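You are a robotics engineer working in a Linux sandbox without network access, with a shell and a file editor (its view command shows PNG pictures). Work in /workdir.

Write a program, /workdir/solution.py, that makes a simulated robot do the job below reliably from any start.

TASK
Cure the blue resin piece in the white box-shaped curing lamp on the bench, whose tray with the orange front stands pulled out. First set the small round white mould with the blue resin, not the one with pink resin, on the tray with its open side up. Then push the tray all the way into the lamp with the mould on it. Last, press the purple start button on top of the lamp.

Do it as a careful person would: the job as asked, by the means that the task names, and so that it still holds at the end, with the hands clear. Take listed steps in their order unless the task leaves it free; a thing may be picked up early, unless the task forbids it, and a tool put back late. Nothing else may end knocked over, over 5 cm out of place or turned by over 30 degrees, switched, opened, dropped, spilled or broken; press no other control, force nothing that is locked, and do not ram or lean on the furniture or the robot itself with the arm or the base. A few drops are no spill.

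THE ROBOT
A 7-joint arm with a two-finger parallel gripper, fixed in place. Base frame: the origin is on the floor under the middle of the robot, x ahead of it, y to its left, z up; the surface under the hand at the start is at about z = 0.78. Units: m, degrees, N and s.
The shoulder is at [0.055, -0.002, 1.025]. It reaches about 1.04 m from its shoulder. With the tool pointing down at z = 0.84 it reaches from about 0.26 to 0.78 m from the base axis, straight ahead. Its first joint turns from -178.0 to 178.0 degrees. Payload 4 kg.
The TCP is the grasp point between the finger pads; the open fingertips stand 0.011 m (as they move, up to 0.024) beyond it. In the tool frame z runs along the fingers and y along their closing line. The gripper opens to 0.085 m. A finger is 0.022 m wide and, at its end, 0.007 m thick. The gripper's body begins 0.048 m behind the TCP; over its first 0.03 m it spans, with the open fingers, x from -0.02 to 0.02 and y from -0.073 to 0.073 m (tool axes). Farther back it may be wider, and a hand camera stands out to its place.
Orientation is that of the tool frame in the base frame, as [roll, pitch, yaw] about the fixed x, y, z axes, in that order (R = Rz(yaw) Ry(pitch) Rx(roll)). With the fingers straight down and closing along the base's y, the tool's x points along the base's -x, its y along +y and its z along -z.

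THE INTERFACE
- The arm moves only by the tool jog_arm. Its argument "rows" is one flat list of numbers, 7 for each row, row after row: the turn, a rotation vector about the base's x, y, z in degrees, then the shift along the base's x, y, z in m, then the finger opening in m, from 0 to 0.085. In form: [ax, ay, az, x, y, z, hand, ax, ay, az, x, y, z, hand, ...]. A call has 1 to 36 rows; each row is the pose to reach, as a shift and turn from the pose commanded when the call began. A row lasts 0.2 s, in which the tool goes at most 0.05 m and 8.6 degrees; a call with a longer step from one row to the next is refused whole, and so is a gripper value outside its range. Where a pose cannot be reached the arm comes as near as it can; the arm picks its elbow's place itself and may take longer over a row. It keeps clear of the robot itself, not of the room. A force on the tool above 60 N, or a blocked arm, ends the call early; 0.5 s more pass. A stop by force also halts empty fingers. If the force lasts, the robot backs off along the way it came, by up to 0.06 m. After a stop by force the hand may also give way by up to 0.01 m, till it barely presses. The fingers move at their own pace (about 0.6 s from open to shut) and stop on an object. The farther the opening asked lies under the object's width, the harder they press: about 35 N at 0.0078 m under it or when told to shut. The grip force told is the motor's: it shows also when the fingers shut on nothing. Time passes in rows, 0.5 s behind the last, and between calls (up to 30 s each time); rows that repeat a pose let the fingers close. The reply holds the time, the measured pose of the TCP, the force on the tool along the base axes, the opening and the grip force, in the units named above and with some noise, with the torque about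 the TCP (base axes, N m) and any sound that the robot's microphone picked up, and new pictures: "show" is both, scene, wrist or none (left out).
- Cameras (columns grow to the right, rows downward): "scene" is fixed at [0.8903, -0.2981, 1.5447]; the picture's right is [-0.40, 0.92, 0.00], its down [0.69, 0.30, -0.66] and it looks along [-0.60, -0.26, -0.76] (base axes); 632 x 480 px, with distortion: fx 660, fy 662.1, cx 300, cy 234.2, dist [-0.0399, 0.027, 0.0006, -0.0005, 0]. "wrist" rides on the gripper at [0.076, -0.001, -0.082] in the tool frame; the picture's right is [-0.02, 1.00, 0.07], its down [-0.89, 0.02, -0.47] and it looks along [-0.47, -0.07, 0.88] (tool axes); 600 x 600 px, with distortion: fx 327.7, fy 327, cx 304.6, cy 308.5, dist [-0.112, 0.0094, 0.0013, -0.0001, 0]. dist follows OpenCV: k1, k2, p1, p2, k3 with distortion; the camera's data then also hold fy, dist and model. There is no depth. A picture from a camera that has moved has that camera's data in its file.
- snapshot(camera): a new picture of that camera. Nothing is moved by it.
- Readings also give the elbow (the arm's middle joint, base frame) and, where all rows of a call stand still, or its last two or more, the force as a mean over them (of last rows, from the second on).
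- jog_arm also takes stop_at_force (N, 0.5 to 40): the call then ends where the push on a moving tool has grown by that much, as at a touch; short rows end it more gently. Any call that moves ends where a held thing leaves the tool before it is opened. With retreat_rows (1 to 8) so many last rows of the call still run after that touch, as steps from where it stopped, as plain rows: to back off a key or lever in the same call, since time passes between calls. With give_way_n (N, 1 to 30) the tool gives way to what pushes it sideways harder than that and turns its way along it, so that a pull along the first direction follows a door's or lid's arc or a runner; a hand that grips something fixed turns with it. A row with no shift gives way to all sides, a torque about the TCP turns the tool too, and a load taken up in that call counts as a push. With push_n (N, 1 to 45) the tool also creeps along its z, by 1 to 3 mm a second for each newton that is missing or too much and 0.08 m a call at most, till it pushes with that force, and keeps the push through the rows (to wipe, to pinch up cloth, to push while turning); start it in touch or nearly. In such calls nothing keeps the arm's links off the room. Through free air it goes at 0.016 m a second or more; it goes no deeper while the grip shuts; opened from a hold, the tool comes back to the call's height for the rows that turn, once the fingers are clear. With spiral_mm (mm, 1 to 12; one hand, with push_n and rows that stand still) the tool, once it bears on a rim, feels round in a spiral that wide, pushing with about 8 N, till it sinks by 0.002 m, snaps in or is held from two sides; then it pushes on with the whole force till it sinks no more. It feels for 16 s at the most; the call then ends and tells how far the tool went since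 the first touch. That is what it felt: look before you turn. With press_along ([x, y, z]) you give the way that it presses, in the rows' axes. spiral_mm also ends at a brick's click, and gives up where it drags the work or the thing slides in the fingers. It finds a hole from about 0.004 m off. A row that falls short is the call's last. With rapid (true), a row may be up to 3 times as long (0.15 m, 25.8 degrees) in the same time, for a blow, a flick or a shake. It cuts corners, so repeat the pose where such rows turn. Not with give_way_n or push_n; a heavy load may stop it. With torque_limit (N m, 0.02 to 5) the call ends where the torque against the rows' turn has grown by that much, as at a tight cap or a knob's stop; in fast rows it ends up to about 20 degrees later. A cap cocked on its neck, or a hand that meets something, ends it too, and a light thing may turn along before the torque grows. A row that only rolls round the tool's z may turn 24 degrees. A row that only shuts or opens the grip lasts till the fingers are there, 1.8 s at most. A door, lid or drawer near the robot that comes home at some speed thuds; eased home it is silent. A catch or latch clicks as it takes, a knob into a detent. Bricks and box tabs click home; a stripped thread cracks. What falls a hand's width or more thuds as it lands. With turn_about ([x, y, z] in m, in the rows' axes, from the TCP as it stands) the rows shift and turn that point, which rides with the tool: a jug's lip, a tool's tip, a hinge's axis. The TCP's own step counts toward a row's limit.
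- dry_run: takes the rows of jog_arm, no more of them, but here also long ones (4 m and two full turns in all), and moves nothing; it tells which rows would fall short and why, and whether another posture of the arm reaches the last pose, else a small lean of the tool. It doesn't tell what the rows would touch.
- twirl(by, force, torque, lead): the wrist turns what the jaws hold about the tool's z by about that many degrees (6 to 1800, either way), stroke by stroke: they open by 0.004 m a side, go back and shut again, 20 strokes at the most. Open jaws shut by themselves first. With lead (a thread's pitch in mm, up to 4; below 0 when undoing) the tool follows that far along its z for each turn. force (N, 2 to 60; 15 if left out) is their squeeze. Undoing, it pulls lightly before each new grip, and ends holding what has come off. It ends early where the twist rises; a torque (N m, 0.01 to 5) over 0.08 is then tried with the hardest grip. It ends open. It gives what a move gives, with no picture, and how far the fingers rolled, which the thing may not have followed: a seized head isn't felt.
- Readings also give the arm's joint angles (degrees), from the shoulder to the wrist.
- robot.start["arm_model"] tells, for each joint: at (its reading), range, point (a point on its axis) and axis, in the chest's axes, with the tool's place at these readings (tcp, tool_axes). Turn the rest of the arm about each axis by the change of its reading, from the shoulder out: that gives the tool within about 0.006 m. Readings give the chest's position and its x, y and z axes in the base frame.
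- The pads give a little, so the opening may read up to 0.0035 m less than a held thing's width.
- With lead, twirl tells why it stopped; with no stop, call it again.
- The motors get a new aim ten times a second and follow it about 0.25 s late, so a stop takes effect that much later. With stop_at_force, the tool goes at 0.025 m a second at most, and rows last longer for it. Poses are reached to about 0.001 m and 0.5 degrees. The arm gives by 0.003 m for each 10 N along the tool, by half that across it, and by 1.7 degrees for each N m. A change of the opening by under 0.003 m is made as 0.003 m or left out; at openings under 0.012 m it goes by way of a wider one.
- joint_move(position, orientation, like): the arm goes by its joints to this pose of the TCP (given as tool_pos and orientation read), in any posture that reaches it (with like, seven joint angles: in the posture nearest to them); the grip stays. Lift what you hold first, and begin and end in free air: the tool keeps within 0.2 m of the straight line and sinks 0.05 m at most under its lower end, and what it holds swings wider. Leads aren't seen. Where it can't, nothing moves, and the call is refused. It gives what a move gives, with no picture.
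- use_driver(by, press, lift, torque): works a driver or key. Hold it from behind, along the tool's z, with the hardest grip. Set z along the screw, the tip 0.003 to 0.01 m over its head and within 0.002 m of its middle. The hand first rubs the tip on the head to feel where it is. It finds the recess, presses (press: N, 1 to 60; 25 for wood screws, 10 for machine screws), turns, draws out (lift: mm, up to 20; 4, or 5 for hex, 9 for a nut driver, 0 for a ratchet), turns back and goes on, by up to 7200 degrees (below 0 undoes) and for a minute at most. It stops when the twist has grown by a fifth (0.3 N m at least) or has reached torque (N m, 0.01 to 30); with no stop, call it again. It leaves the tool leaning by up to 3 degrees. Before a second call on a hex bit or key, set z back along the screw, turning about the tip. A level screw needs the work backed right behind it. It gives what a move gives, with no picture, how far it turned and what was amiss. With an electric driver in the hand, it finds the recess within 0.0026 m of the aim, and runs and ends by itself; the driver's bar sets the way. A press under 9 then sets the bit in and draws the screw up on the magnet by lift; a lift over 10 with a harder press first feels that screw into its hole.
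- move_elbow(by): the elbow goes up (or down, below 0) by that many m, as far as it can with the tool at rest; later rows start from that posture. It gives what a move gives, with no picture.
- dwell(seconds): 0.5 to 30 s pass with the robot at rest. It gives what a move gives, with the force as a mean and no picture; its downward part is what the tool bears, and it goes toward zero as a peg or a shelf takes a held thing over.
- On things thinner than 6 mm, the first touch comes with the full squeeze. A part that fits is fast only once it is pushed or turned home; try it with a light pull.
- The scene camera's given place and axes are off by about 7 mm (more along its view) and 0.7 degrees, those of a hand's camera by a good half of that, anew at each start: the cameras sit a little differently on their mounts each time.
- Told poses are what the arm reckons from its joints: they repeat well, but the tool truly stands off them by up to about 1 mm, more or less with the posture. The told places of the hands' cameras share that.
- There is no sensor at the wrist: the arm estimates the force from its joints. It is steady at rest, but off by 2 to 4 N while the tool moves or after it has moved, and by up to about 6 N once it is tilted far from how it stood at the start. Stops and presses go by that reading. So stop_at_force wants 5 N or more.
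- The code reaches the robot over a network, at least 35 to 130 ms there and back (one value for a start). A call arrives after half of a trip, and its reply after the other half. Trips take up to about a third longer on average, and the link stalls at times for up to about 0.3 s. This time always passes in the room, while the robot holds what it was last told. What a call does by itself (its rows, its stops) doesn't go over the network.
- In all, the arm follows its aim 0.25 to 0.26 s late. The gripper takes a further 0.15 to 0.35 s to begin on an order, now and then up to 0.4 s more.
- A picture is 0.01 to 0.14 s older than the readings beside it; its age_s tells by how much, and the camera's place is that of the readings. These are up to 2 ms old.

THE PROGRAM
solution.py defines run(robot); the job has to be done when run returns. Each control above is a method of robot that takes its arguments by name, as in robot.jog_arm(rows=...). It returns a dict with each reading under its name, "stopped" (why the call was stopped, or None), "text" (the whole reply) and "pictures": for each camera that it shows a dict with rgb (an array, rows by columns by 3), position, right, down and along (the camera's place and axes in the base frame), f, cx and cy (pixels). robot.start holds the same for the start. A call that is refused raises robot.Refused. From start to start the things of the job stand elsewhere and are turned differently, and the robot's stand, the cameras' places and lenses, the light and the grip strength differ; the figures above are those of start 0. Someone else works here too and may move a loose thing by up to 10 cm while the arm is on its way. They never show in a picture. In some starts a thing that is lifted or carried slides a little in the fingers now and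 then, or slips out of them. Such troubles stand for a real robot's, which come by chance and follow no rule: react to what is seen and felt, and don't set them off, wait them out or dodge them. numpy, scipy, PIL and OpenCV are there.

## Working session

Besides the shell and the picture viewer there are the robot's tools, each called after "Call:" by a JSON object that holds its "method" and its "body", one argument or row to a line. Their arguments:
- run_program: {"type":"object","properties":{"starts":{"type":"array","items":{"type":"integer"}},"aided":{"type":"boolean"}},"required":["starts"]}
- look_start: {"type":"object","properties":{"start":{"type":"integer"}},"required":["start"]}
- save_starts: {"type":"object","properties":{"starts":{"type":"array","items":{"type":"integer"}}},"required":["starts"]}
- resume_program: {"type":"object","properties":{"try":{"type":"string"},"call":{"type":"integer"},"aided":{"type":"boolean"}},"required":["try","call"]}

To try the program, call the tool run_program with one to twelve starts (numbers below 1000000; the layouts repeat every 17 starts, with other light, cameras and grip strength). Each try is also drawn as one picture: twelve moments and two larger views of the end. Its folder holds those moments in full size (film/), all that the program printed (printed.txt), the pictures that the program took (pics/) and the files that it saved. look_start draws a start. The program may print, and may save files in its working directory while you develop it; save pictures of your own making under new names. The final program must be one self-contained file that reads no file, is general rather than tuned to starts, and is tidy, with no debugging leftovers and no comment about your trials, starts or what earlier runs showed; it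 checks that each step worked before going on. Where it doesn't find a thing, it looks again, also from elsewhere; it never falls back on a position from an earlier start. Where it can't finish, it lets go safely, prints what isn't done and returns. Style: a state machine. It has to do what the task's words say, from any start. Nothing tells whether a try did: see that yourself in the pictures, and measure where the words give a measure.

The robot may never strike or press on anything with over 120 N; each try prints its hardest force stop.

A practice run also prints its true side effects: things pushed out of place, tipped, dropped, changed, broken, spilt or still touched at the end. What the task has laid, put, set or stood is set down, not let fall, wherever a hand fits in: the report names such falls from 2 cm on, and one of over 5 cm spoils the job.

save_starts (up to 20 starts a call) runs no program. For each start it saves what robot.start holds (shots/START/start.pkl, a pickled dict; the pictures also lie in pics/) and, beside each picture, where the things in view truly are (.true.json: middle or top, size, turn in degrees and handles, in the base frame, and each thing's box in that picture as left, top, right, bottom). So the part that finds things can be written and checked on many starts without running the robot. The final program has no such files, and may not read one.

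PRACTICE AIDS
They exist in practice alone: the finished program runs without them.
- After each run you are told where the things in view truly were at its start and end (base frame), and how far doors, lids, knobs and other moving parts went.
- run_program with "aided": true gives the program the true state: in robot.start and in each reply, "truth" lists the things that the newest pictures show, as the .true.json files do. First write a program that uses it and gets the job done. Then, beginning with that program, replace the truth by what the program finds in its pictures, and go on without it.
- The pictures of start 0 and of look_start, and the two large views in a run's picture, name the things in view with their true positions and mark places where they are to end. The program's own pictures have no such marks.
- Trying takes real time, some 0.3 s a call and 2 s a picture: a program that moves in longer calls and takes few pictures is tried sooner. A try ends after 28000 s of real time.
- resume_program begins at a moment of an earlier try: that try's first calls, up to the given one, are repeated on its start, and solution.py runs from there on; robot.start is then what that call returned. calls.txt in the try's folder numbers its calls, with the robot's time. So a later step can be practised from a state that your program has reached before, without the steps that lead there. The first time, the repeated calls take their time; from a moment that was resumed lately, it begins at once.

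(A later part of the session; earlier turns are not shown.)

```bash
cd /workdir && wc -l dev/sol.py dev/sol_v14.py && sed -n 1,520p dev/sol.py
```

```text
 1016 dev/sol.py
  988 dev/sol_v14.py
 2004 total
"""Cure the blue resin: set its mould on the lamp's tray, push the tray in, press start.

Lengths are in metres and angles in degrees. A hand attitude is a heading (the way that
the hand camera's side faces) and a lean (how far the fingers point that way from
straight down). The closing line of the fingers is always level.
"""
from collections import Counter, namedtuple
from itertools import product

import cv2
import numpy as np
from scipy.optimize import least_squares
from scipy.spatial.transform import Rotation

UP = np.array([0.0, 0.0, 1.0])
NOMINAL_BENCH = 0.78

# The mould.
MOULD_RADIUS = 0.028
MOULD_HEIGHT = 0.016
RESIN_HEIGHT = 0.0116

# The lamp, as (inward, left, up) from the bench under the middle of the tray's front.
FRONT_BOX = ((-0.0025, 0.0025), (-0.0783, 0.0783), (0.005, 0.0537))
HANDLE_BOX = ((-0.030, 0.0), (-0.035, 0.035), (0.031, 0.039))
HANDLE_MIDDLE = np.array([-0.0257, 0.0, 0.035])
HANDLE_RADIUS = 0.004
TRAY_BOX = ((0.0, 0.146), (-0.075, 0.075), (0.006, 0.010))
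TRAY_MIDDLE = np.array([0.073, 0.0, 0.010])
# These hold for the shut tray; its opening adds to the inward coordinate.
HOUSING_BOX = ((0.003, 0.163), (-0.100, 0.100), (0.0, 0.085))
BUTTON_MIDDLE = np.array([0.033, -0.060, 0.0872])
BUTTON_HALF_HEIGHT = 0.0025
DISPLAY_BOX = ((0.025, 0.053), (-0.017, 0.057), (0.085, 0.085))

# The arm.
SHOULDER = np.array([0.06, 0.0, 1.025])
UPPER_ARM, FOREARM, WRIST_TO_TCP = 0.4208, 0.3143, 0.3095

# The hand, in the tool frame: fingertips, finger links, body, base, camera and wrist.
HAND_BOXES = np.array([
    ((-0.011, 0.011), (-0.046, 0.046), (-0.025, 0.016)),
    ((-0.014, 0.014), (-0.062, 0.062), (-0.048, -0.015)),
    ((-0.020, 0.020), (-0.073, 0.073), (-0.078, -0.048)),
    ((-0.040, 0.040), (-0.073, 0.073), (-0.310, -0.078)),
    ((0.040, 0.110), (-0.028, 0.028), (-0.310, -0.068)),
    ((-0.047, 0.080), (-0.047, 0.047), (-0.310, -0.140)),
])
LOADED_HAND_BOXES = np.vstack([HAND_BOXES, [((-0.03, 0.03), (-0.03, 0.03), (0.0, 0.024))]])
FINGER_HALF_WIDTH = 0.011
OPEN, AROUND_MOULD, GRIP, PUSHER, SHUT = 0.085, 0.075, 0.046, 0.020, 0.0
TIP_LENGTH = {AROUND_MOULD: 0.015, GRIP: 0.021, SHUT: 0.024}


def direction(heading):
    return np.array([np.cos(np.radians(heading)), np.sin(np.radians(heading)), 0.0])


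def bearing(point):
    """The heading from the shoulder to a point."""
    return np.degrees(np.arctan2(point[1] - SHOULDER[1], point[0] - SHOULDER[0]))


def wrap(angle):
    return (angle + 180.0) % 360.0 - 180.0


def level_distance(a, b):
    return np.linalg.norm((np.asarray(a) - b)[..., :2], axis=-1)


def box_points(box, spacing=np.inf):
    """A lattice that fills a box; its corners if no spacing is given."""
    axes = [np.linspace(lo, hi, 2 + int((hi - lo) / spacing)) for lo, hi in box]
    return np.stack(np.meshgrid(*axes, indexing="ij"), axis=-1).reshape(-1, 3)


def level_grid(centre, radius, cell):
    steps = np.arange(-round(radius / cell), round(radius / cell) + 1) * cell
    x, y = np.meshgrid(steps, steps, indexing="ij")
    return np.stack([x, y, np.zeros_like(x)], axis=-1) + centre


# --------------------------------------------------------------------------- seeing

class View:
    """A picture with its camera.

    `mount` corrects the camera's told place and axes (a shift and a turn in its own frame);
    `hand` is the pose of the hand that carried it.
    """

    def __init__(self, picture, mount=np.zeros(6), hand=None):
        self.picture, self.hand = picture, hand
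        self.rgb = picture["rgb"]
        self.focal = np.array([picture["f"], picture.get("fy", picture["f"])])
        self.centre = np.array([picture["cx"], picture["cy"]])
        self.dist = np.array(picture.get("dist", np.zeros(5)), float)
        told = np.array([picture["right"], picture["down"], picture["along"]]).T
        self.position = picture["position"] + told @ mount[:3]
        self.axes = told @ cv2.Rodrigues(mount[3:])[0]

    def ideal(self, points):
        """Distortion-free picture coordinates of points, for a focal length of one."""
        local = (np.asarray(points) - self.position) @ self.axes
        return local[..., :2] / np.maximum(local[..., 2:], 1e-4)

    def rays(self, ideal):
        return np.concatenate([ideal, np.ones_like(ideal[..., :1])], axis=-1) @ self.axes.T

    def clear_of_fingers(self, points):
        tip = self.hand.position + self.hand.rotation @ (0.016, 0.0, 0.014)
        normal = np.cross(self.hand.rotation[:, 1], tip - self.position)
        return (points - self.position) @ normal > 0

    def sample(self, grid):
        """The colours at a 2-D grid of points, and which of the points are in the picture."""
        x, y = np.moveaxis(np.clip(self.ideal(grid), -3, 3).astype(np.float32), -1, 0)
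        k1, k2, p1, p2, k3 = self.dist.astype(np.float32)
        r2 = x * x + y * y
        gain = 1 + r2 * (k1 + r2 * (k2 + r2 * k3))
        col = (x * gain + 2 * p1 * x * y + p2 * (r2 + 2 * x * x)) * self.focal[0] + self.centre[0]
        row = (y * gain + 2 * p2 * x * y + p1 * (r2 + 2 * y * y)) * self.focal[1] + self.centre[1]
        rows, cols = self.rgb.shape[:2]
        seen = (r2 < 3) & (col >= 0) & (col <= cols - 1) & (row >= 0) & (row <= rows - 1)
        colours = cv2.remap(self.rgb.astype(np.float32), col.astype(np.float32),
                            row.astype(np.float32), cv2.INTER_LINEAR,
                            borderMode=cv2.BORDER_REPLICATE)
        return colours, seen


# A round patch: its radius, the plain ring round it, its height over the bench, and for colour
# on white the range of its hue once that white is taken as neutral. Without hues it is white.
Spot = namedtuple("Spot", "radius ring height hues")
RESIN = Spot(0.007, (0.010, 0.025), RESIN_HEIGHT, (185, 242))
BUTTON = Spot(0.009, (0.015, 0.026), BUTTON_MIDDLE[2], (250, 310))
UNDERSIDE = Spot(MOULD_RADIUS, (0.032, 0.042), MOULD_HEIGHT, None)


def tint(colours):
    """How much bluer than yellow a colour is; resin and button stand out from white by it."""
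    logs = np.log(colours + 8)
    return logs[..., 2] - (logs[..., 0] + logs[..., 1]) / 2


def whiteness(colours):
    return np.log(colours.min(axis=-1) + 8)


def ring_mean(image, inner, outer, cell):
    radii = level_distance(level_grid(0, outer, cell), 0)
    kernel = ((radii >= inner) & (radii <= outer)).astype(np.float32)
    return cv2.filter2D(image, -1, kernel / kernel.sum())


def spokes(middle, radii):
    """Points at these radii round a middle, one column for each of 36 directions."""
    return middle + np.multiply.outer(radii, [direction(angle) for angle in range(0, 360, 10)])


def examine_disc(view, spot, place):
    """(score, exact middle) if a plain white disc of this size lies about here, else None."""
    radii = np.arange(0.001, spot.ring[1], 0.0005)
    grid = spokes(place, radii)
    colours, seen = view.sample(grid)
    face = colours[radii < 0.7 * spot.radius].reshape(-1, 3)
    white = np.median(face, axis=0)
    if not seen[radii < spot.radius].all() or white.min() < max(70, 0.75 * white.max()):
        return None
    if np.percentile(np.ptp(face / white, axis=1), 90) > 0.05:
        return None
    edge = grid[(colours.min(axis=-1) < 0.7 * white.min()).argmax(axis=0), np.arange(36)]
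    circle = least_squares(lambda x: level_distance(edge, x) - x[2], [*place[:2], spot.radius],
                           loss="cauchy", f_scale=0.0005)
    roundness = np.mean(np.abs(circle.fun) < 0.001)
    if roundness < 0.5 or not 0.88 < circle.x[2] / spot.radius < 1.15:
        return None
    return 5 * roundness, np.append(circle.x[:2], place[2])


def examine_spot(view, spot, place):
    """(score, exact middle) if a coloured spot of this kind lies about here, else None."""
    cell = 0.0005
    grid = level_grid(place, spot.ring[1], cell)
    colours, seen = view.sample(grid)
    radii = level_distance(grid, place)
    core, ring = radii < 0.7 * spot.radius, (radii > spot.ring[0]) & (radii < spot.ring[1])
    if not seen[radii < spot.ring[0]].all():
        return None
    white = np.median(colours[ring], axis=0)
    excess = tint(colours) - tint(white)
    peak = np.percentile(excess[core], 75)
    if peak < 0.06 or white.mean() < max(70, np.median(view.rgb[::8, ::8])):
        return None
    if white.min() < 0.65 * white.max() or np.mean(np.abs(excess[ring]) > 0.4 * peak) > 0.15:
        return None
    if np.mean(colours[ring].mean(axis=1) < 0.5 * white.mean()) > 0.25:
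        return None
    patch = (excess > 0.45 * peak) & (radii < 1.2 * spot.ring[0])
    shade = np.median(colours[patch], axis=0) / white
    hue = cv2.cvtColor(shade.reshape(1, 1, 3), cv2.COLOR_RGB2HSV)[0, 0, 0]
    moments = cv2.moments(cv2.convexHull(grid[patch][:, :2].astype(np.float32) * 1000))
    area = moments["m00"] * 1e-6
    size = np.sqrt(area / np.pi) / spot.radius
    if not (spot.hues[0] < hue < spot.hues[1] and 0.65 < size < 1.6):
        return None
    if patch.sum() * cell ** 2 < 0.65 * area:
        return None
    middle = np.array([moments["m10"], moments["m01"]]) / moments["m00"] / 1000
    return min(peak, 0.5) / (0.05 + excess[ring].std()), np.append(middle, place[2])


def find_spots(view, spot, around, radius, least_score=1.8):
    """The middles of such spots on the level of `around` and near it, the clearest first."""
    cell = 0.002
    grid = level_grid(around, radius + spot.ring[1], cell)
    colours, seen = view.sample(grid)
    values, examine = (tint(colours), examine_spot) if spot.hues else (whiteness(colours), examine_disc)
    surround = ring_mean(values, *spot.ring, cell)
    spread = np.sqrt(np.maximum(ring_mean(values ** 2, *spot.ring, cell) - surround ** 2, 0))
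    response = ring_mean(values, 0, spot.radius, cell) - surround - spread
    response[~seen | (level_distance(grid, around) > radius)] = 0
    peaks = (response > 0.04) & (response == cv2.dilate(response, np.ones((9, 9))))
    places = grid[peaks][np.argsort(-response[peaks])[:40]]
    found = [hit for hit in (examine(view, spot, place) for place in places) if hit]
    return [middle for score, middle in sorted(found, key=lambda hit: -hit[0]) if score > least_score]


def find_spot(view, spot, around, radius, **options):
    return next(iter(find_spots(view, spot, around, radius, **options)), None)


def has_rim(view, middle):
    """Whether a white disc of the mould's size stands out from the bench round this spot."""
    rim, beyond = view.sample(spokes(middle, MOULD_RADIUS * np.array([0.8, 1.5])))[0].mean(axis=-1)
    return np.mean(beyond < 0.8 * rim) > 0.65


def triangulate(sightings):
    """The point nearest to the lines of sight (view, point), and its largest miss."""
    rays = [(point - view.position) / np.linalg.norm(point - view.position)
            for view, point in sightings]
    across = np.array([np.eye(3) - np.outer(ray, ray) for ray in rays])
    offsets = np.einsum("nij,nj->ni", across, [point for _, point in sightings])
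    point = np.linalg.solve(across.sum(axis=0), offsets.sum(axis=0))
    return point, np.linalg.norm(across @ point - offsets, axis=1).max()


class Lamp(namedtuple("Lamp", "x y bench heading opening")):
    """Where the tray's front stands, which way the tray slides in and how far it is out."""

    @property
    def inward(self):
        return direction(self.heading)

    @property
    def axes(self):
        return np.array([self.inward, direction(self.heading + 90), UP])

    @property
    def button(self):
        return self.on_housing(BUTTON_MIDDLE)

    def on_tray(self, local):
        return np.asarray(local) @ self.axes + self[:3]

    def on_housing(self, local):
        return self.on_tray(local) + self.opening * self.inward

    def local(self, points):
        return (np.asarray(points) - self[:3]) @ self.axes.T

    @classmethod
    def from_button(cls, button, heading, opening):
        return cls(*(button - cls(0, 0, 0, heading, opening).button), heading, opening)


def orangeness(colours):
    """The colours' chroma where their hue is orange, else zero."""
    red, green, blue = np.moveaxis(colours, -1, 0)
    return np.clip(np.minimum(red - blue, 4 * (red - green)), 0, None)


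def guess_lamp(view, button):
    """The lamp with this button whose orange front and white top suit the picture best."""
    white = np.median(view.sample(level_grid(button, 0.025, 0.002))[0], axis=(0, 1))
    balance = (white.mean() / white).astype(np.float32)
    face = box_points(((0, 0), (-0.07, 0.07), (0.012, 0.05)), 0.01)
    top = box_points(((0.005, 0.08), (-0.088, 0.088), (0.085, 0.085)), 0.02)
    lamps = [Lamp.from_button(button, heading, opening)
             for heading in range(-180, 180, 3) for opening in np.arange(0, 0.145, 0.008)]
    colours, seen = view.sample(np.array([lamp.on_tray(face) for lamp in lamps]))
    colours *= balance
    orange = np.clip(3 * orangeness(colours) / (colours[..., 0] + 20) - 0.6, 0, 1)
    score = (orange * seen).mean(axis=1)
    colours, _ = view.sample(np.array([lamp.on_housing(top) for lamp in lamps]))
    score *= (colours.min(axis=-1) > 0.6 * white.min()).mean(axis=1)
    return lamps[score.argmax()] if score.max() > 0.25 else None


def front_outline(view, lamp):
    """Ideal picture points all round the orange front near where `lamp` has it, or None."""
    corners = view.ideal(lamp.on_tray(box_points(FRONT_BOX)))
    cell = 0.5 / view.focal[0]
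    low, high = np.clip([corners.min(axis=0) - 0.12, corners.max(axis=0) + 0.12], -1.7, 1.7)
    if (high - low).min() < 0.1:
        return None
    grid = np.stack(np.meshgrid(*(np.arange(a, b, cell) for a, b in zip(low, high))), axis=-1)
    colours, seen = view.sample(view.position + view.rays(grid))
    chroma = cv2.GaussianBlur(orangeness(colours), (0, 0), 1.0)
    expected = np.zeros(chroma.shape, np.uint8)
    cv2.fillConvexPoly(expected, cv2.convexHull(((corners - low) / cell).astype(np.int32)), 1)
    inside, outside = np.median(chroma[expected > 0]), np.median(chroma[expected == 0])
    if not inside > outside + 20:
        return None
    count, labels = cv2.connectedComponents((chroma > 0.45 * inside + 0.55 * outside).astype(np.uint8))
    sizes = np.bincount(labels.ravel(), minlength=count)
    belongs = (np.bincount(labels[expected > 0], minlength=count) > 0.4 * sizes) & (sizes > 40)
    front = belongs[labels] & (labels > 0)
    if front.sum() < 0.3 * expected.sum() or not seen[front].all():
        return None
    hull = cv2.convexHull(grid[front].astype(np.float32))[:, 0]
    hull = np.vstack([hull, hull[:1]])
    lengths = np.append(0, np.cumsum(np.linalg.norm(np.diff(hull, axis=0), axis=1)))
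    stations = np.linspace(0, lengths[-1], 60, endpoint=False)
    return np.stack([np.interp(stations, lengths, hull[:, i]) for i in (0, 1)], axis=1)


def outline_misfit(view, lamp, outline):
    """How far each outline point lies outside the front's blurred silhouette, in pixels."""
    blur = 0.85
    corners = view.ideal(lamp.on_tray(box_points(FRONT_BOX)))
    polygon = corners[cv2.convexHull(corners.astype(np.float32), returnPoints=False)[:, 0]]
    edges = np.roll(polygon, -1, axis=0) - polygon
    normals = edges[:, ::-1] * [1, -1] / np.linalg.norm(edges, axis=1, keepdims=True)
    beyond = outline @ normals.T - (polygon * normals).sum(axis=1)
    return beyond.max(axis=1) * view.focal[0] - blur


def fit_lamp(views, lamp, mount, calibrate=False):
    """Fit the lamp to its button and front in hand views, and if asked the camera's mount.

    Returns (lamp, mount), or None where the views don't agree on one lamp.
    """
    for search in (0.04, 0.015):
        marks = []
        for view in views:
            view = View(view.picture, mount)
            button, outline = find_spot(view, BUTTON, lamp.button, search), front_outline(view, lamp)
            marks.append((view.picture, None if button is None else view.ideal(button), outline))
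        if sum(button is not None and outline is not None for _, button, outline in marks) < 2:
            return None

        def unpack(x, mount=mount):
            return Lamp(*x[:5]), x[5:] if calibrate else mount

        def misfits(x):
            trial, trial_mount = unpack(x)
            buttons, outlines = [], []
            for picture, button, outline in marks:
                view = View(picture, trial_mount)
                if button is not None:
                    buttons.append((view.ideal(trial.button) - button) * view.focal)
                if outline is not None:
                    outlines.append(outline_misfit(view, trial, outline))
            return np.array(buttons), np.array(outlines), trial_mount

        def residuals(x):
            buttons, outlines, trial_mount = misfits(x)
            return np.concatenate([buttons.ravel() / 0.35, outlines.ravel() / 1.5,
                                   trial_mount[:3] / 0.004, trial_mount[3:] / 0.006])

        x = np.append(lamp, mount if calibrate else [])
        x = least_squares(residuals, x, x_scale="jac", loss="soft_l1", max_nfev=40).x
        lamp, mount = unpack(x)
    buttons, outlines, _ = misfits(x)
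    if np.abs(buttons).max() > 2.5 or np.sort(np.median(np.abs(outlines), axis=1))[1] > 1.2:
        return None
    return lamp, mount


def read_display(view, lamp):
    """The display's face as a flat grey picture."""
    (near, far), (right, left), (height, _) = DISPLAY_BOX
    x, y = np.meshgrid(np.arange(near, far, 0.0005), np.arange(right, left, 0.0005))
    return view.sample(lamp.on_housing(np.stack([x, y, np.full_like(x, height)], axis=-1)))[0][..., 1]


def same_reading(first, second):
    return cv2.matchTemplate(first, second[6:-6, 6:-6], cv2.TM_CCOEFF_NORMED).max() > 0.93


def standing_things(views, mould, centre, radius):
    """Points that fill what stands on the bench round `centre`, the mould left out.

    Space is free where any of the views shows bare bench through it.
    """
    cell, levels = 0.005, np.arange(0.005, 0.14, 0.01)
    ground = level_grid(centre, radius, cell)
    points = ground[None] + levels[:, None, None, None] * UP
    filled = np.ones(points.shape[:3], bool)
    for view in views:
        colours, seen = view.sample(points.reshape(-1, len(ground), 3))
        seen = seen.reshape(filled.shape) & view.clear_of_fingers(points)
        if seen[0].sum() < 400:
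            continue
        logs = np.log(colours.reshape(*filled.shape, 3) + 10)
        shades = logs[0][seen[0]]
        low, high = np.percentile(shades.mean(axis=1), [20, 55])
        logs -= np.median(shades[(shades.mean(axis=1) >= low) & (shades.mean(axis=1) <= high)], axis=0)
        filled &= ~(seen & (logs.mean(axis=-1) < 0.3) & (np.ptp(logs, axis=-1) < 0.25))
    share_below = np.cumsum(filled, axis=0) / np.arange(1, len(levels) + 1)[:, None, None]
    filled &= (share_below >= 0.7) & (level_distance(ground, mould) > MOULD_RADIUS + 0.006)

    # The floor beyond the bench's edge isn't bare bench either, but nothing stands there.
    _, labels = cv2.connectedComponents(filled.any(axis=0).astype(np.uint8))
    nearest = labels.flat[level_distance(ground, SHOULDER).argmin()]
    if nearest and level_distance(ground, SHOULDER).min() < 0.25:
        filled &= labels != nearest
    return points[filled]


def lamp_points(lamp):
    tray = np.vstack([box_points(box, 0.005) for box in (FRONT_BOX, HANDLE_BOX, TRAY_BOX)])
    return np.vstack([lamp.on_tray(tray), lamp.on_housing(box_points(HOUSING_BOX, 0.012))])


# --------------------------------------------------------------------------- moving

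class Trouble(Exception):
    """The job can't go on."""


class Pose(namedtuple("Pose", "position heading lean")):
    @property
    def rotation(self):
        return Rotation.from_euler("xyz", [180, -self.lean, self.heading], degrees=True).as_matrix()

    def shifted(self, shift):
        return self._replace(position=self.position + shift)

    def at_height(self, z):
        return self.shifted((z - self.position[2]) * UP)

    def backed(self, distance):
        """This pose drawn back along the fingers."""
        return self.shifted(-distance * self.rotation[:, 2])

    def toward(self, other, share):
        """The pose part way to another; the hand never turns by way of facing the robot."""
        middle = bearing((self.position + other.position) / 2)
        turn = wrap(other.heading - middle) - wrap(self.heading - middle)
        return Pose(self.position + share * (other.position - self.position),
                    self.heading + share * turn, self.lean + share * (other.lean - self.lean))

    @classmethod
    def placing(cls, tool_point, target, heading, lean):
        """The pose of this attitude that brings a point of the tool frame to a target."""
        pose = cls(np.asarray(target), heading, lean)
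        return pose.shifted(-pose.rotation @ tool_point)


def posture(pose, most_folded=140):
    """Joint angles that reach a pose with the elbow up, clear of limits and dead points, or None."""
    rotation = pose.rotation
    wrist = pose.position - WRIST_TO_TCP * rotation[:, 2]
    out, rise = level_distance(wrist, SHOULDER), wrist[2] - SHOULDER[2]
    span = np.hypot(out, rise)
    if span > 0.715 or out < 0.16:
        return None
    elbow = np.arccos((span ** 2 - UPPER_ARM ** 2 - FOREARM ** 2) / (2 * UPPER_ARM * FOREARM))
    lift = np.arctan2(out, rise) - np.arcsin(FOREARM * np.sin(elbow) / span)
    forearm = Rotation.from_euler("ZY", [np.radians(bearing(wrist)), lift + elbow]).as_matrix()
    hand = forearm.T @ rotation * [-1, -1, 1]
    bend = np.arccos(np.clip(hand[2, 2], -1, 1))
    roll, spin = -np.arctan2(hand[1, 2], hand[0, 2]), -np.arctan2(hand[2, 1], -hand[2, 0])
    angles = np.append(bearing(wrist), np.degrees([lift, 0, elbow, roll, bend, spin]))
    within = (np.abs(angles) < [150, 120, 170, most_folded, 90, 112, 150]).all()
    return angles if within and angles[5] > 14 else None


def clearance(pose, points, boxes=HAND_BOXES):
    """A soft minimum of the distances from the hand to points; it falls as more come near."""
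    softness = 0.003
    local = ((points - pose.position) @ pose.rotation)[:, None]
    gaps = np.maximum(np.maximum(boxes[..., 0] - local, local - boxes[..., 1]), 0)
    distances = np.sqrt((gaps ** 2).sum(axis=-1).min(axis=-1))
    return -softness * np.log(np.exp(-distances / softness).sum() + 1e-9)


class Arm:
    """Moves by absolute poses and keeps the newest readings."""

    ROW_TIME, ROW_TURN, MOST_ROWS = 0.2, 7.0, 34

    def __init__(self, robot):
        self.robot, self.reading, self.opening = robot, robot.start, OPEN
        self.pose = self.measured

    @property
    def measured(self):
        _, pitch, yaw = self.reading["orientation"]
        return Pose(np.array(self.reading["tool_pos"]), yaw, -pitch)

    @property
    def holding(self):
        return self.opening == GRIP and GRIP + 0.002 < self.reading["gripper_width"] < 0.064

    def row(self, pose, opening):
        turn = Rotation.from_matrix(pose.rotation @ self.pose.rotation.T).as_rotvec(degrees=True)
        return [*turn.tolist(), *(pose.position - self.pose.position).tolist(), opening]

    def can_follow(self, poses):
        rows = [value for pose in poses for value in self.row(pose, self.opening)]
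        return "every row is in reach" in self.robot.dry_run(rows=rows)["text"]

    def swing(self, goal):
        """Go through free air, ending with the elbow up; if need be by way of a roomy pose."""
        if self.by_joints(goal):
            return
```

```bash
cd /workdir && sed -n 520,1100p dev/sol.py
```

```text
            return
        heading = bearing(self.pose.position + goal.position - SHOULDER)
        roomy = Pose(SHOULDER + 0.45 * direction(heading) + 0.08 * UP, heading, 5.0)
        if not self.by_joints(roomy):
            self.move(roomy)
            self.by_joints(roomy)
        if not self.by_joints(goal):
            self.move(goal)

    def by_joints(self, goal):
        try:
            self.reading = self.robot.joint_move(
                position=goal.position.tolist(), like=posture(goal).tolist(),
                orientation=[180.0, -float(goal.lean), float(wrap(goal.heading))])
        except self.robot.Refused:
            return False
        self.arrive(goal)
        return True

    def move(self, goal, opening=None, speed=0.15, touch=None):
        """Go in a straight line. False if a touch of that force or a lost load ended it."""
        self.opening = self.opening if opening is None else opening
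        start, loaded = self.pose, self.holding
        goal = start.toward(goal, 1.0)
        shift = goal.position - start.position
        turn = np.hypot(goal.heading - start.heading, goal.lean - start.lean)
        count = int(max(np.linalg.norm(shift) / (speed * self.ROW_TIME), turn / self.ROW_TURN)) + 1
        path = [start.toward(goal, step / count) for step in range(1, count + 1)]
        options = {"stop_at_force": touch} if touch else {}
        for first in range(0, count, self.MOST_ROWS):
            poses = path[first:first + self.MOST_ROWS]
            rows = [value for pose in poses for value in self.row(pose, self.opening)]
            self.reading = self.robot.jog_arm(rows=rows, **options)
            stopped = self.reading["stopped"]
            if not stopped:
                self.arrive(poses[-1], 0.03 if touch else 0.008)
                continue
            self.pose = self.measured
            if "as much as was asked" in stopped:
                share = (self.pose.position - start.position) @ shift / (shift @ shift + 1e-12)
                self.pose = start.toward(goal, share)
                return False
            if "left the tool" not in stopped:
                raise Trouble(f"the arm was stopped ({stopped})")
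            # Empty fingers that spring back from a touch are told as a lost load, too.
            return self.holding == loaded and self.move(goal, speed=speed, touch=touch)
        return True

    def carry(self, *poses):
        """Go gently through poses with the mould. False if it is no longer held."""
        for pose in poses:
            if self.holding:
                short = np.linalg.norm(pose.position - self.pose.position) < 0.04
                self.move(pose, speed=0.03 if short else 0.08)
        return self.holding

    def arrive(self, goal, tolerance=0.008):
        if np.linalg.norm(self.measured.position - goal.position) > tolerance:
            self.pose = self.measured
            raise Trouble("the arm fell short of a pose")
        self.pose = goal

    def set_fingers(self, opening):
        self.move(self.pose, opening)

    def feel_for(self, expected):
        """Lower the hand till it bears on something near `expected`; False if it doesn't.

        The force reading wanders, so an early stop counts only once it has repeated.
        """
        previous, loaded = np.inf, self.holding
        for _ in range(6):
            if self.move(expected.shifted(-0.012 * UP), speed=0.008, touch=7) or self.holding != loaded:
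                return False
            height = self.pose.position[2]
            if height < expected.position[2] + 0.0015 or previous - height < 0.0008:
                return True
            previous = height
        return False

    def rest(self, seconds=0.5):
        self.reading = self.robot.dwell(seconds=seconds)


# --------------------------------------------------------------------------- the job

# The way of the mould: two lists of poses, then two single ones.
Route = namedtuple("Route", "lift across over_tray release")


class Job:
    """A state machine: each state is a method that returns the next one, or None at the end."""

    STEPS = ("setting the mould on the tray", "pushing the tray in", "starting the lamp", "the cure")
    TRAVEL_HEIGHT = 0.19
    MOST_VISITS = 10
    MOST_PUSHES = 3

    def __init__(self, robot):
        self.robot, self.arm = robot, Arm(robot)
        self.mount = np.zeros(6)
        self.views = [View(robot.start["pictures"]["wrist"], hand=self.arm.pose)]
        self.camera = (self.views[0].position - self.arm.pose.position) @ self.arm.pose.rotation
        self.bench = NOMINAL_BENCH
        self.lamp = self.resin = self.grasp = self.route = None
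        self.watch_pose = self.idle_display = None
        self.grasps = []
        self.seated = False
        self.pushes = self.presses = 0
        self.done = 0

    def run(self):
        state, visits = self.find_lamp, Counter()
        try:
            while state:
                visits[state] += 1
                if visits[state] > self.MOST_VISITS:
                    raise Trouble(f"the step {state.__name__} kept failing")
                state = state()
        except (Trouble, self.robot.Refused) as trouble:
            self.let_go()
            print(f"Not done: {', '.join(self.STEPS[self.done:])}; {trouble}.")
        else:
            print("Done: the mould is on the tray, the tray is in and the lamp was started.")

    # Looking

    def viewpoint(self, target, heading, lean, distance, side=0.0):
        """The pose in reach and free air nearest to this lean that has a target in clear view."""
        for change, farther in product(sorted(range(-48, 30, 4), key=abs), (0.0, 0.04)):
            sight = self.camera + (distance + farther) * np.array([-0.17, 0, 0.985]) + (0, side, 0)
            pose = Pose.placing(sight, target, heading, lean + change)
            pose = pose.at_height(max(pose.position[2], self.bench + self.TRAVEL_HEIGHT))
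            if posture(pose, most_folded=130) is not None:
                return pose
        return None

    def look(self):
        self.arm.rest()
        picture = self.robot.snapshot(camera="wrist")["pictures"]["wrist"]
        return View(picture, self.mount, self.arm.measured)

    def look_from(self, *poses):
        """The views from those of the poses that exist."""
        views = []
        for pose in filter(None, poses):
            self.rise()
            self.arm.swing(pose)
            views.append(self.look())
        self.views += views
        return views

    def look_around(self):
        """Views to search in: the scene camera's, the latest of the hand, then new ones."""
        yield View(self.robot.snapshot(camera="scene")["pictures"]["scene"])
        yield from self.views[:-5:-1]
        ahead = bearing(self.lamp.button if self.lamp else self.robot.start["tool_pos"])
        for turn, reach in product((0, -30, 30, -60, 60), (0.42, 0.65)):
            target = np.append((SHOULDER + reach * direction(ahead + turn))[:2], self.bench)
            yield from self.look_from(self.viewpoint(target, ahead + turn, 25, 0.42))

    def still_at(self, spot, place):
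        """Whether a new picture shows this spot where it was measured."""
        seen = find_spot(self.look(), spot, place, 0.02, least_score=0.9)
        return seen is not None and level_distance(seen, place) < 0.7 * spot.radius

    def rise(self):
        """Bring the empty hand up into free air and open it."""
        height = self.bench + self.TRAVEL_HEIGHT
        if self.arm.pose.position[2] < height - 0.015:
            self.arm.move(self.arm.pose.backed(
                (height - self.arm.pose.position[2]) / np.cos(np.radians(self.arm.pose.lean))))
        if self.arm.opening != OPEN:
            self.arm.set_fingers(OPEN)

    def lamp_viewpoint(self, turn, lean):
        target = self.lamp.on_tray((0.3 * self.lamp.opening + 0.01, 0.0, 0.05))
        return self.viewpoint(target, self.lamp.heading + turn, lean, 0.31)

    def measure_lamp(self, calibrate=False):
        """Fit the lamp anew. Returns the views that it took, or None if the fit failed."""
        attitudes = ([(40, 48), (0, 48), (0, 20), (-40, 48)] if calibrate
                     else [(30, 48), (-30, 48), (0, 48)])
        views = self.look_from(*(self.lamp_viewpoint(*attitude) for attitude in attitudes))
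        fit = fit_lamp(views, self.lamp, self.mount, calibrate)
        if fit is None:
            return None
        self.lamp, self.mount = fit
        self.bench = self.lamp.bench
        self.views = [View(view.picture, self.mount, view.hand) for view in self.views]
        return self.views[-len(views):]

    def measure_mould(self, views, search):
        """Place the resin anew from several views. False if they don't agree."""
        sightings = [(view, find_spot(view, RESIN, self.resin, search)) for view in views]
        sightings = [(view, spot) for view, spot in sightings if spot is not None]
        if len(sightings) < 2:
            return False
        self.resin, miss = triangulate(sightings)
        return miss < 0.003 and -0.006 < self.mould[2] - self.bench < 0.05

    # Planning

    @property
    def mould(self):
        """The middle of the mould's underside."""
        return self.resin - RESIN_HEIGHT * UP

    @staticmethod
    def hold(mould, heading, lean):
        """The pose that holds a mould standing at this place, the fingertips just above its foot."""
        depth = 0.010
        tips = FINGER_HALF_WIDTH * np.sin(np.radians(lean)) + 0.002
        along = TIP_LENGTH[GRIP] - (depth - tips) / np.cos(np.radians(lean))
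        return Pose.placing((0, 0, along), mould + depth * UP, heading, lean)

    def seat(self):
        """Where the mould is to stand: the tray's middle, kept clear of the housing's edge."""
        inward = min(TRAY_MIDDLE[0], HOUSING_BOX[0][0] + self.lamp.opening - MOULD_RADIUS - 0.018)
        if inward < MOULD_RADIUS + 0.012:
            raise Trouble("the tray isn't out far enough to take the mould")
        return self.lamp.on_tray((inward, *TRAY_MIDDLE[1:]))

    def on_tray(self):
        offset = np.abs(self.lamp.local(self.mould) - TRAY_MIDDLE)
        return offset[:2].max() < 0.022 and offset[2] < 0.005

    def rank_grasps(self, obstacles):
        """The grasps in reach, first those with room round the hand that need little turning."""
        scored = []
        for lean, turn in product((6, 9, 12, 16, 22), range(-140, 141, 7)):
            grasp = self.hold(self.mould, self.lamp.heading + turn, lean)
            release = self.hold(self.seat(), self.lamp.heading, lean)
            needed = (grasp, self.hover(grasp), release, release.shifted(0.12 * UP))
            if any(posture(pose) is None for pose in needed):
                continue
            score = min(clearance(grasp, obstacles), 0.018) - 4e-5 * abs(turn) - 2e-4 * abs(lean - 12)
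            scored.append((score, grasp))
        return [grasp for _, grasp in sorted(scored, key=lambda entry: -entry[0])]

    def hover(self, pose):
        return pose.backed(self.TRAVEL_HEIGHT - 0.015)

    def plan_route(self):
        """From the grasp to the tray, no higher than what stands in the way asks for."""
        lift = [self.grasp.shifted(0.005 * UP)]
        inward, left, _ = self.lamp.local(self.mould)
        reach = MOULD_RADIUS + 0.012
        under_handle = HANDLE_BOX[0][0] - reach < inward < 0 and abs(left) < HANDLE_BOX[1][1] + reach
        if under_handle:
            lift.append(lift[0].shifted((HANDLE_BOX[0][0] - reach - inward) * self.lamp.inward))
        lift.append(lift[-1].backed(0.03))
        release = self.hold(self.seat(), self.lamp.heading, self.grasp.lean)

        middle = (self.mould + self.seat()) / 2
        obstacles = self.obstacles(self.views, middle, level_distance(middle, self.mould) + 0.1)

        def is_free(pose):
            return clearance(pose, obstacles, LOADED_HAND_BOXES) > 0.004

        end = release.at_height(lift[-1].position[2])
        ahead = [lift[-1].toward(end, share) for share in np.linspace(0, 1, 25)]
        while len(ahead) > 1 and is_free(ahead[1]):
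            del ahead[0]
        for height in self.bench + np.arange(0.09, 0.18, 0.01):
            if all(is_free(pose.at_height(height)) for pose in ahead):
                break
        return Route(lift, [ahead[0], ahead[0].at_height(height)], release.at_height(height), release)

    def obstacles(self, views, centre, radius):
        """Points of the things seen round a place, and of the lamp, whose shape is known better."""
        things = standing_things(views, self.mould, np.append(centre[:2], self.bench), radius)
        inward, left, _ = self.lamp.local(things).T
        beside_lamp = (inward < HANDLE_BOX[0][0] - 0.012) | (np.abs(left) > HOUSING_BOX[1][1] + 0.005)
        return np.vstack([things[beside_lamp], lamp_points(self.lamp)])

    # States

    def find_lamp(self):
        level = np.append(SHOULDER[:2], self.bench + BUTTON.height)
        for view in self.look_around():
            for rough in find_spots(view, BUTTON, level, 1.0)[:2]:
                heading = bearing(rough)
                target = rough - 0.10 * direction(heading) - 0.04 * UP
                for near in self.look_from(self.viewpoint(target, heading, 42, 0.38)):
                    button = find_spot(near, BUTTON, rough, 0.15)
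                    lamp = None if button is None else guess_lamp(near, button)
                    if lamp:
                        self.lamp = lamp
                        return self.survey_lamp
        raise Trouble("the lamp wasn't found")

    def survey_lamp(self):
        if not self.measure_lamp(calibrate=True):
            return self.find_lamp
        return self.check_tray if self.done else self.find_mould

    def find_mould(self):
        level = np.append(SHOULDER[:2], self.bench + RESIN.height)
        white_tray = self.lamp.on_tray(TRAY_MIDDLE)
        for view in self.look_around():
            spots = [spot for spot in find_spots(view, RESIN, level, 0.85)
                     if has_rim(view, spot) or level_distance(spot, white_tray) < 0.16]
            for rough in spots[:2]:
                for near in self.look_from(self.viewpoint(rough, bearing(rough), 30, 0.33)):
                    self.resin = find_spot(near, RESIN, rough, 0.13)
                    if self.resin is not None:
                        return self.survey_mould
        raise Trouble("the mould with the blue resin wasn't found open side up")

    def survey_mould(self):
        between = (self.mould + self.lamp.on_tray((0, 0, 0))) / 2
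        if level_distance(between, self.mould) > 0.10:
            self.look_from(self.viewpoint(between, bearing(between), 14, 0.33))
        heading = bearing(self.resin)
        views = self.look_from(*(self.viewpoint(self.resin, heading, lean, 0.29, side)
                                 for lean, side in ((14, 0.15), (42, 0.0), (14, -0.15))))
        if not self.measure_mould(views, 0.025):
            return self.find_mould
        if self.seated and self.on_tray():
            return self.check_mould
        points = self.obstacles(views, self.mould, 0.14)
        near = (level_distance(points, self.mould) < 0.14) & (points[:, 2] > self.mould[2] + 0.003)
        self.grasps = self.rank_grasps(points[near])
        return self.reach_mould

    def reach_mould(self):
        if not self.grasps:
            raise Trouble("the arm can't take the mould to the tray")
        self.grasp = self.grasps[0]
        self.arm.swing(self.hover(self.grasp))
        lift, across, over_tray, release = self.plan_route()
        if not self.arm.can_follow([self.grasp, *lift, *across, over_tray, release]):
            return self.change_grasp
        self.arm.move(self.grasp.backed(0.025), AROUND_MOULD, speed=0.10)
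        if not self.still_at(RESIN, self.resin):
            return self.find_mould
        return self.grip_mould

    def change_grasp(self):
        """This grasp is blocked or out of reach: strike off the ones like it."""
        _, heading, lean = self.grasp
        self.grasps = [other for other in self.grasps
                       if abs(other.heading - heading) + 2 * abs(other.lean - lean) > 25]
        self.rise()
        return self.reach_mould

    def grip_mould(self):
        """Touch what the mould stands on, then rise: the fingers lengthen as they close."""
        room = TIP_LENGTH[GRIP] - TIP_LENGTH[AROUND_MOULD] + 0.002
        self.arm.move(self.grasp, speed=0.025, touch=10)
        if not self.arm.feel_for(self.grasp.shifted(-room * UP)):
            return self.find_mould
        error = self.arm.pose.position[2] + room - self.grasp.position[2]
        if error > 0.004:
            return self.change_grasp
        self.grasp = self.grasp.shifted(error * UP)
        self.arm.move(self.grasp)
        self.route = self.plan_route()
        if not self.still_at(RESIN, self.resin):
            return self.find_mould
        self.arm.set_fingers(GRIP)
        self.seated = False
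        return self.carry_mould if self.arm.holding else self.recover

    def carry_mould(self):
        if not self.arm.carry(*self.route.lift, *self.route.across, self.route.over_tray):
            return self.recover
        return self.confirm_lamp

    def confirm_lamp(self):
        """See that the lamp hasn't moved; glare can hide its button from one place."""
        for left in (0.0, -0.04):
            if not self.arm.carry(self.route.over_tray.shifted(left * self.lamp.axes[1])):
                return self.recover
            if self.still_at(BUTTON, self.lamp.button):
                return self.set_down
        return self.put_back

    def put_back(self):
        """Return the mould to where it stood, so that the lamp can be measured anew."""
        height, down = self.route.over_tray.position[2], self.route.lift[::-1]
        if self.arm.carry(self.arm.pose.at_height(height), down[0].at_height(height), *down):
            self.arm.feel_for(self.grasp)
        self.arm.set_fingers(AROUND_MOULD)
        return self.find_lamp

    def recover(self):
        """The fingers are empty: open them, and let a dropped mould come to rest."""
        self.arm.set_fingers(AROUND_MOULD)
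        self.rise()
        self.arm.rest(2.0)
        self.views.append(self.look())
        return self.find_mould

    def set_down(self):
        _, _, over_tray, release = self.route
        held = self.arm.carry(over_tray, release.shifted(0.025 * UP))
        if not (held and self.arm.feel_for(release)):
            return self.put_back if self.arm.holding else self.recover
        self.arm.set_fingers(AROUND_MOULD)
        self.resin, self.seated = self.seat() + RESIN_HEIGHT * UP, True
        return self.check_mould

    def check_mould(self):
        views = self.measure_lamp()
        if not views:
            return self.find_lamp
        if not self.measure_mould(views, 0.05):
            return self.find_mould
        if not self.on_tray():
            return self.survey_mould
        self.done = 1
        return self.push_tray

    def push_tray(self):
        """Ease the tray home. The lamp slides on the bench too lightly for the stop to be felt."""
        lamp = self.lamp
        contact = Pose.placing((FINGER_HALF_WIDTH + HANDLE_RADIUS, 0.0, 0.010),
                               lamp.on_tray(HANDLE_MIDDLE), lamp.heading, 18)
        home = contact.shifted(lamp.opening * lamp.inward)
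        ready = contact.shifted(-0.012 * lamp.inward)
        self.arm.move(ready.backed(0.13), PUSHER)
        if not self.pushes and not self.still_at(RESIN, self.resin):
            self.done = 0
            return self.check_mould
        self.arm.move(ready, speed=0.08)
        if lamp.opening > 0.01:
            self.arm.move(home.shifted(-0.008 * lamp.inward), speed=0.025, touch=40)
        self.arm.move(home.shifted((0.003 + 0.002 * self.pushes) * lamp.inward), speed=0.003, touch=40)
        self.pushes += 1
        self.arm.move(self.arm.pose.shifted(-0.015 * lamp.inward), speed=0.05)
        self.lamp = Lamp.from_button(lamp.button, lamp.heading, 0.0)
        return self.check_tray

    def check_tray(self):
        views = self.measure_lamp()
        if not views:
            return self.find_lamp
        if self.lamp.opening > (0.0015 if self.pushes < 2 else 0.003):
            if self.pushes == self.MOST_PUSHES:
                raise Trouble("the tray won't go all the way in")
            self.done = 1
            return self.push_tray
        self.watch_pose, self.idle_display = self.arm.pose, read_display(views[-1], self.lamp)
        self.done = 2
        return self.press_start

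    def press_start(self):
        depth, force = ((0.008, 20), (0.014, 30), (0.022, 40))[min(self.presses, 2)]
        top = self.lamp.button + BUTTON_HALF_HEIGHT * UP
        edge = (-FINGER_HALF_WIDTH, 0.0, TIP_LENGTH[SHUT])
        poses = (Pose.placing(edge, top, bearing(top), lean) for lean in range(20, 61, 4))
        contact = next((pose for pose in poses if posture(pose.shifted(0.04 * UP)) is not None), None)
        if contact is None:
            raise Trouble("the start button is out of reach")
        above = contact.shifted(0.03 * UP)
        self.arm.move(above.backed(0.06))
        if not self.still_at(BUTTON, self.lamp.button):
            return self.check_tray
        self.arm.set_fingers(SHUT)
        self.arm.move(above)
        self.arm.move(contact.shifted(0.006 * UP), speed=0.04)
        self.arm.move(contact.shifted(-depth * UP), speed=0.006, touch=force)
        self.presses += 1
        self.arm.move(above, speed=0.05)
        return self.check_start

    def check_start(self):
        view, = self.look_from(self.watch_pose)
        if same_reading(self.idle_display, read_display(view, self.lamp)):
            return self.check_tray
        self.done = 3
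        return self.wait_for_cure

    def wait_for_cure(self):
        """Stand clear till the display has stopped counting down."""
        shown = read_display(self.views[-1], self.lamp)
        for _ in range(20):
            self.arm.rest(8.0)
            before, shown = shown, read_display(self.look(), self.lamp)
            if same_reading(before, shown):
                return None
        raise Trouble("the lamp is still running")

    def let_go(self):
        """Set a held mould down where it came from, and take the hand clear."""
        try:
            if self.arm.opening == GRIP:
                self.put_back()
            self.rise()
        except (Trouble, self.robot.Refused) as trouble:
            print(f"The hand couldn't be taken clear: {trouble}.")


def run(robot):
    Job(robot).run()
```

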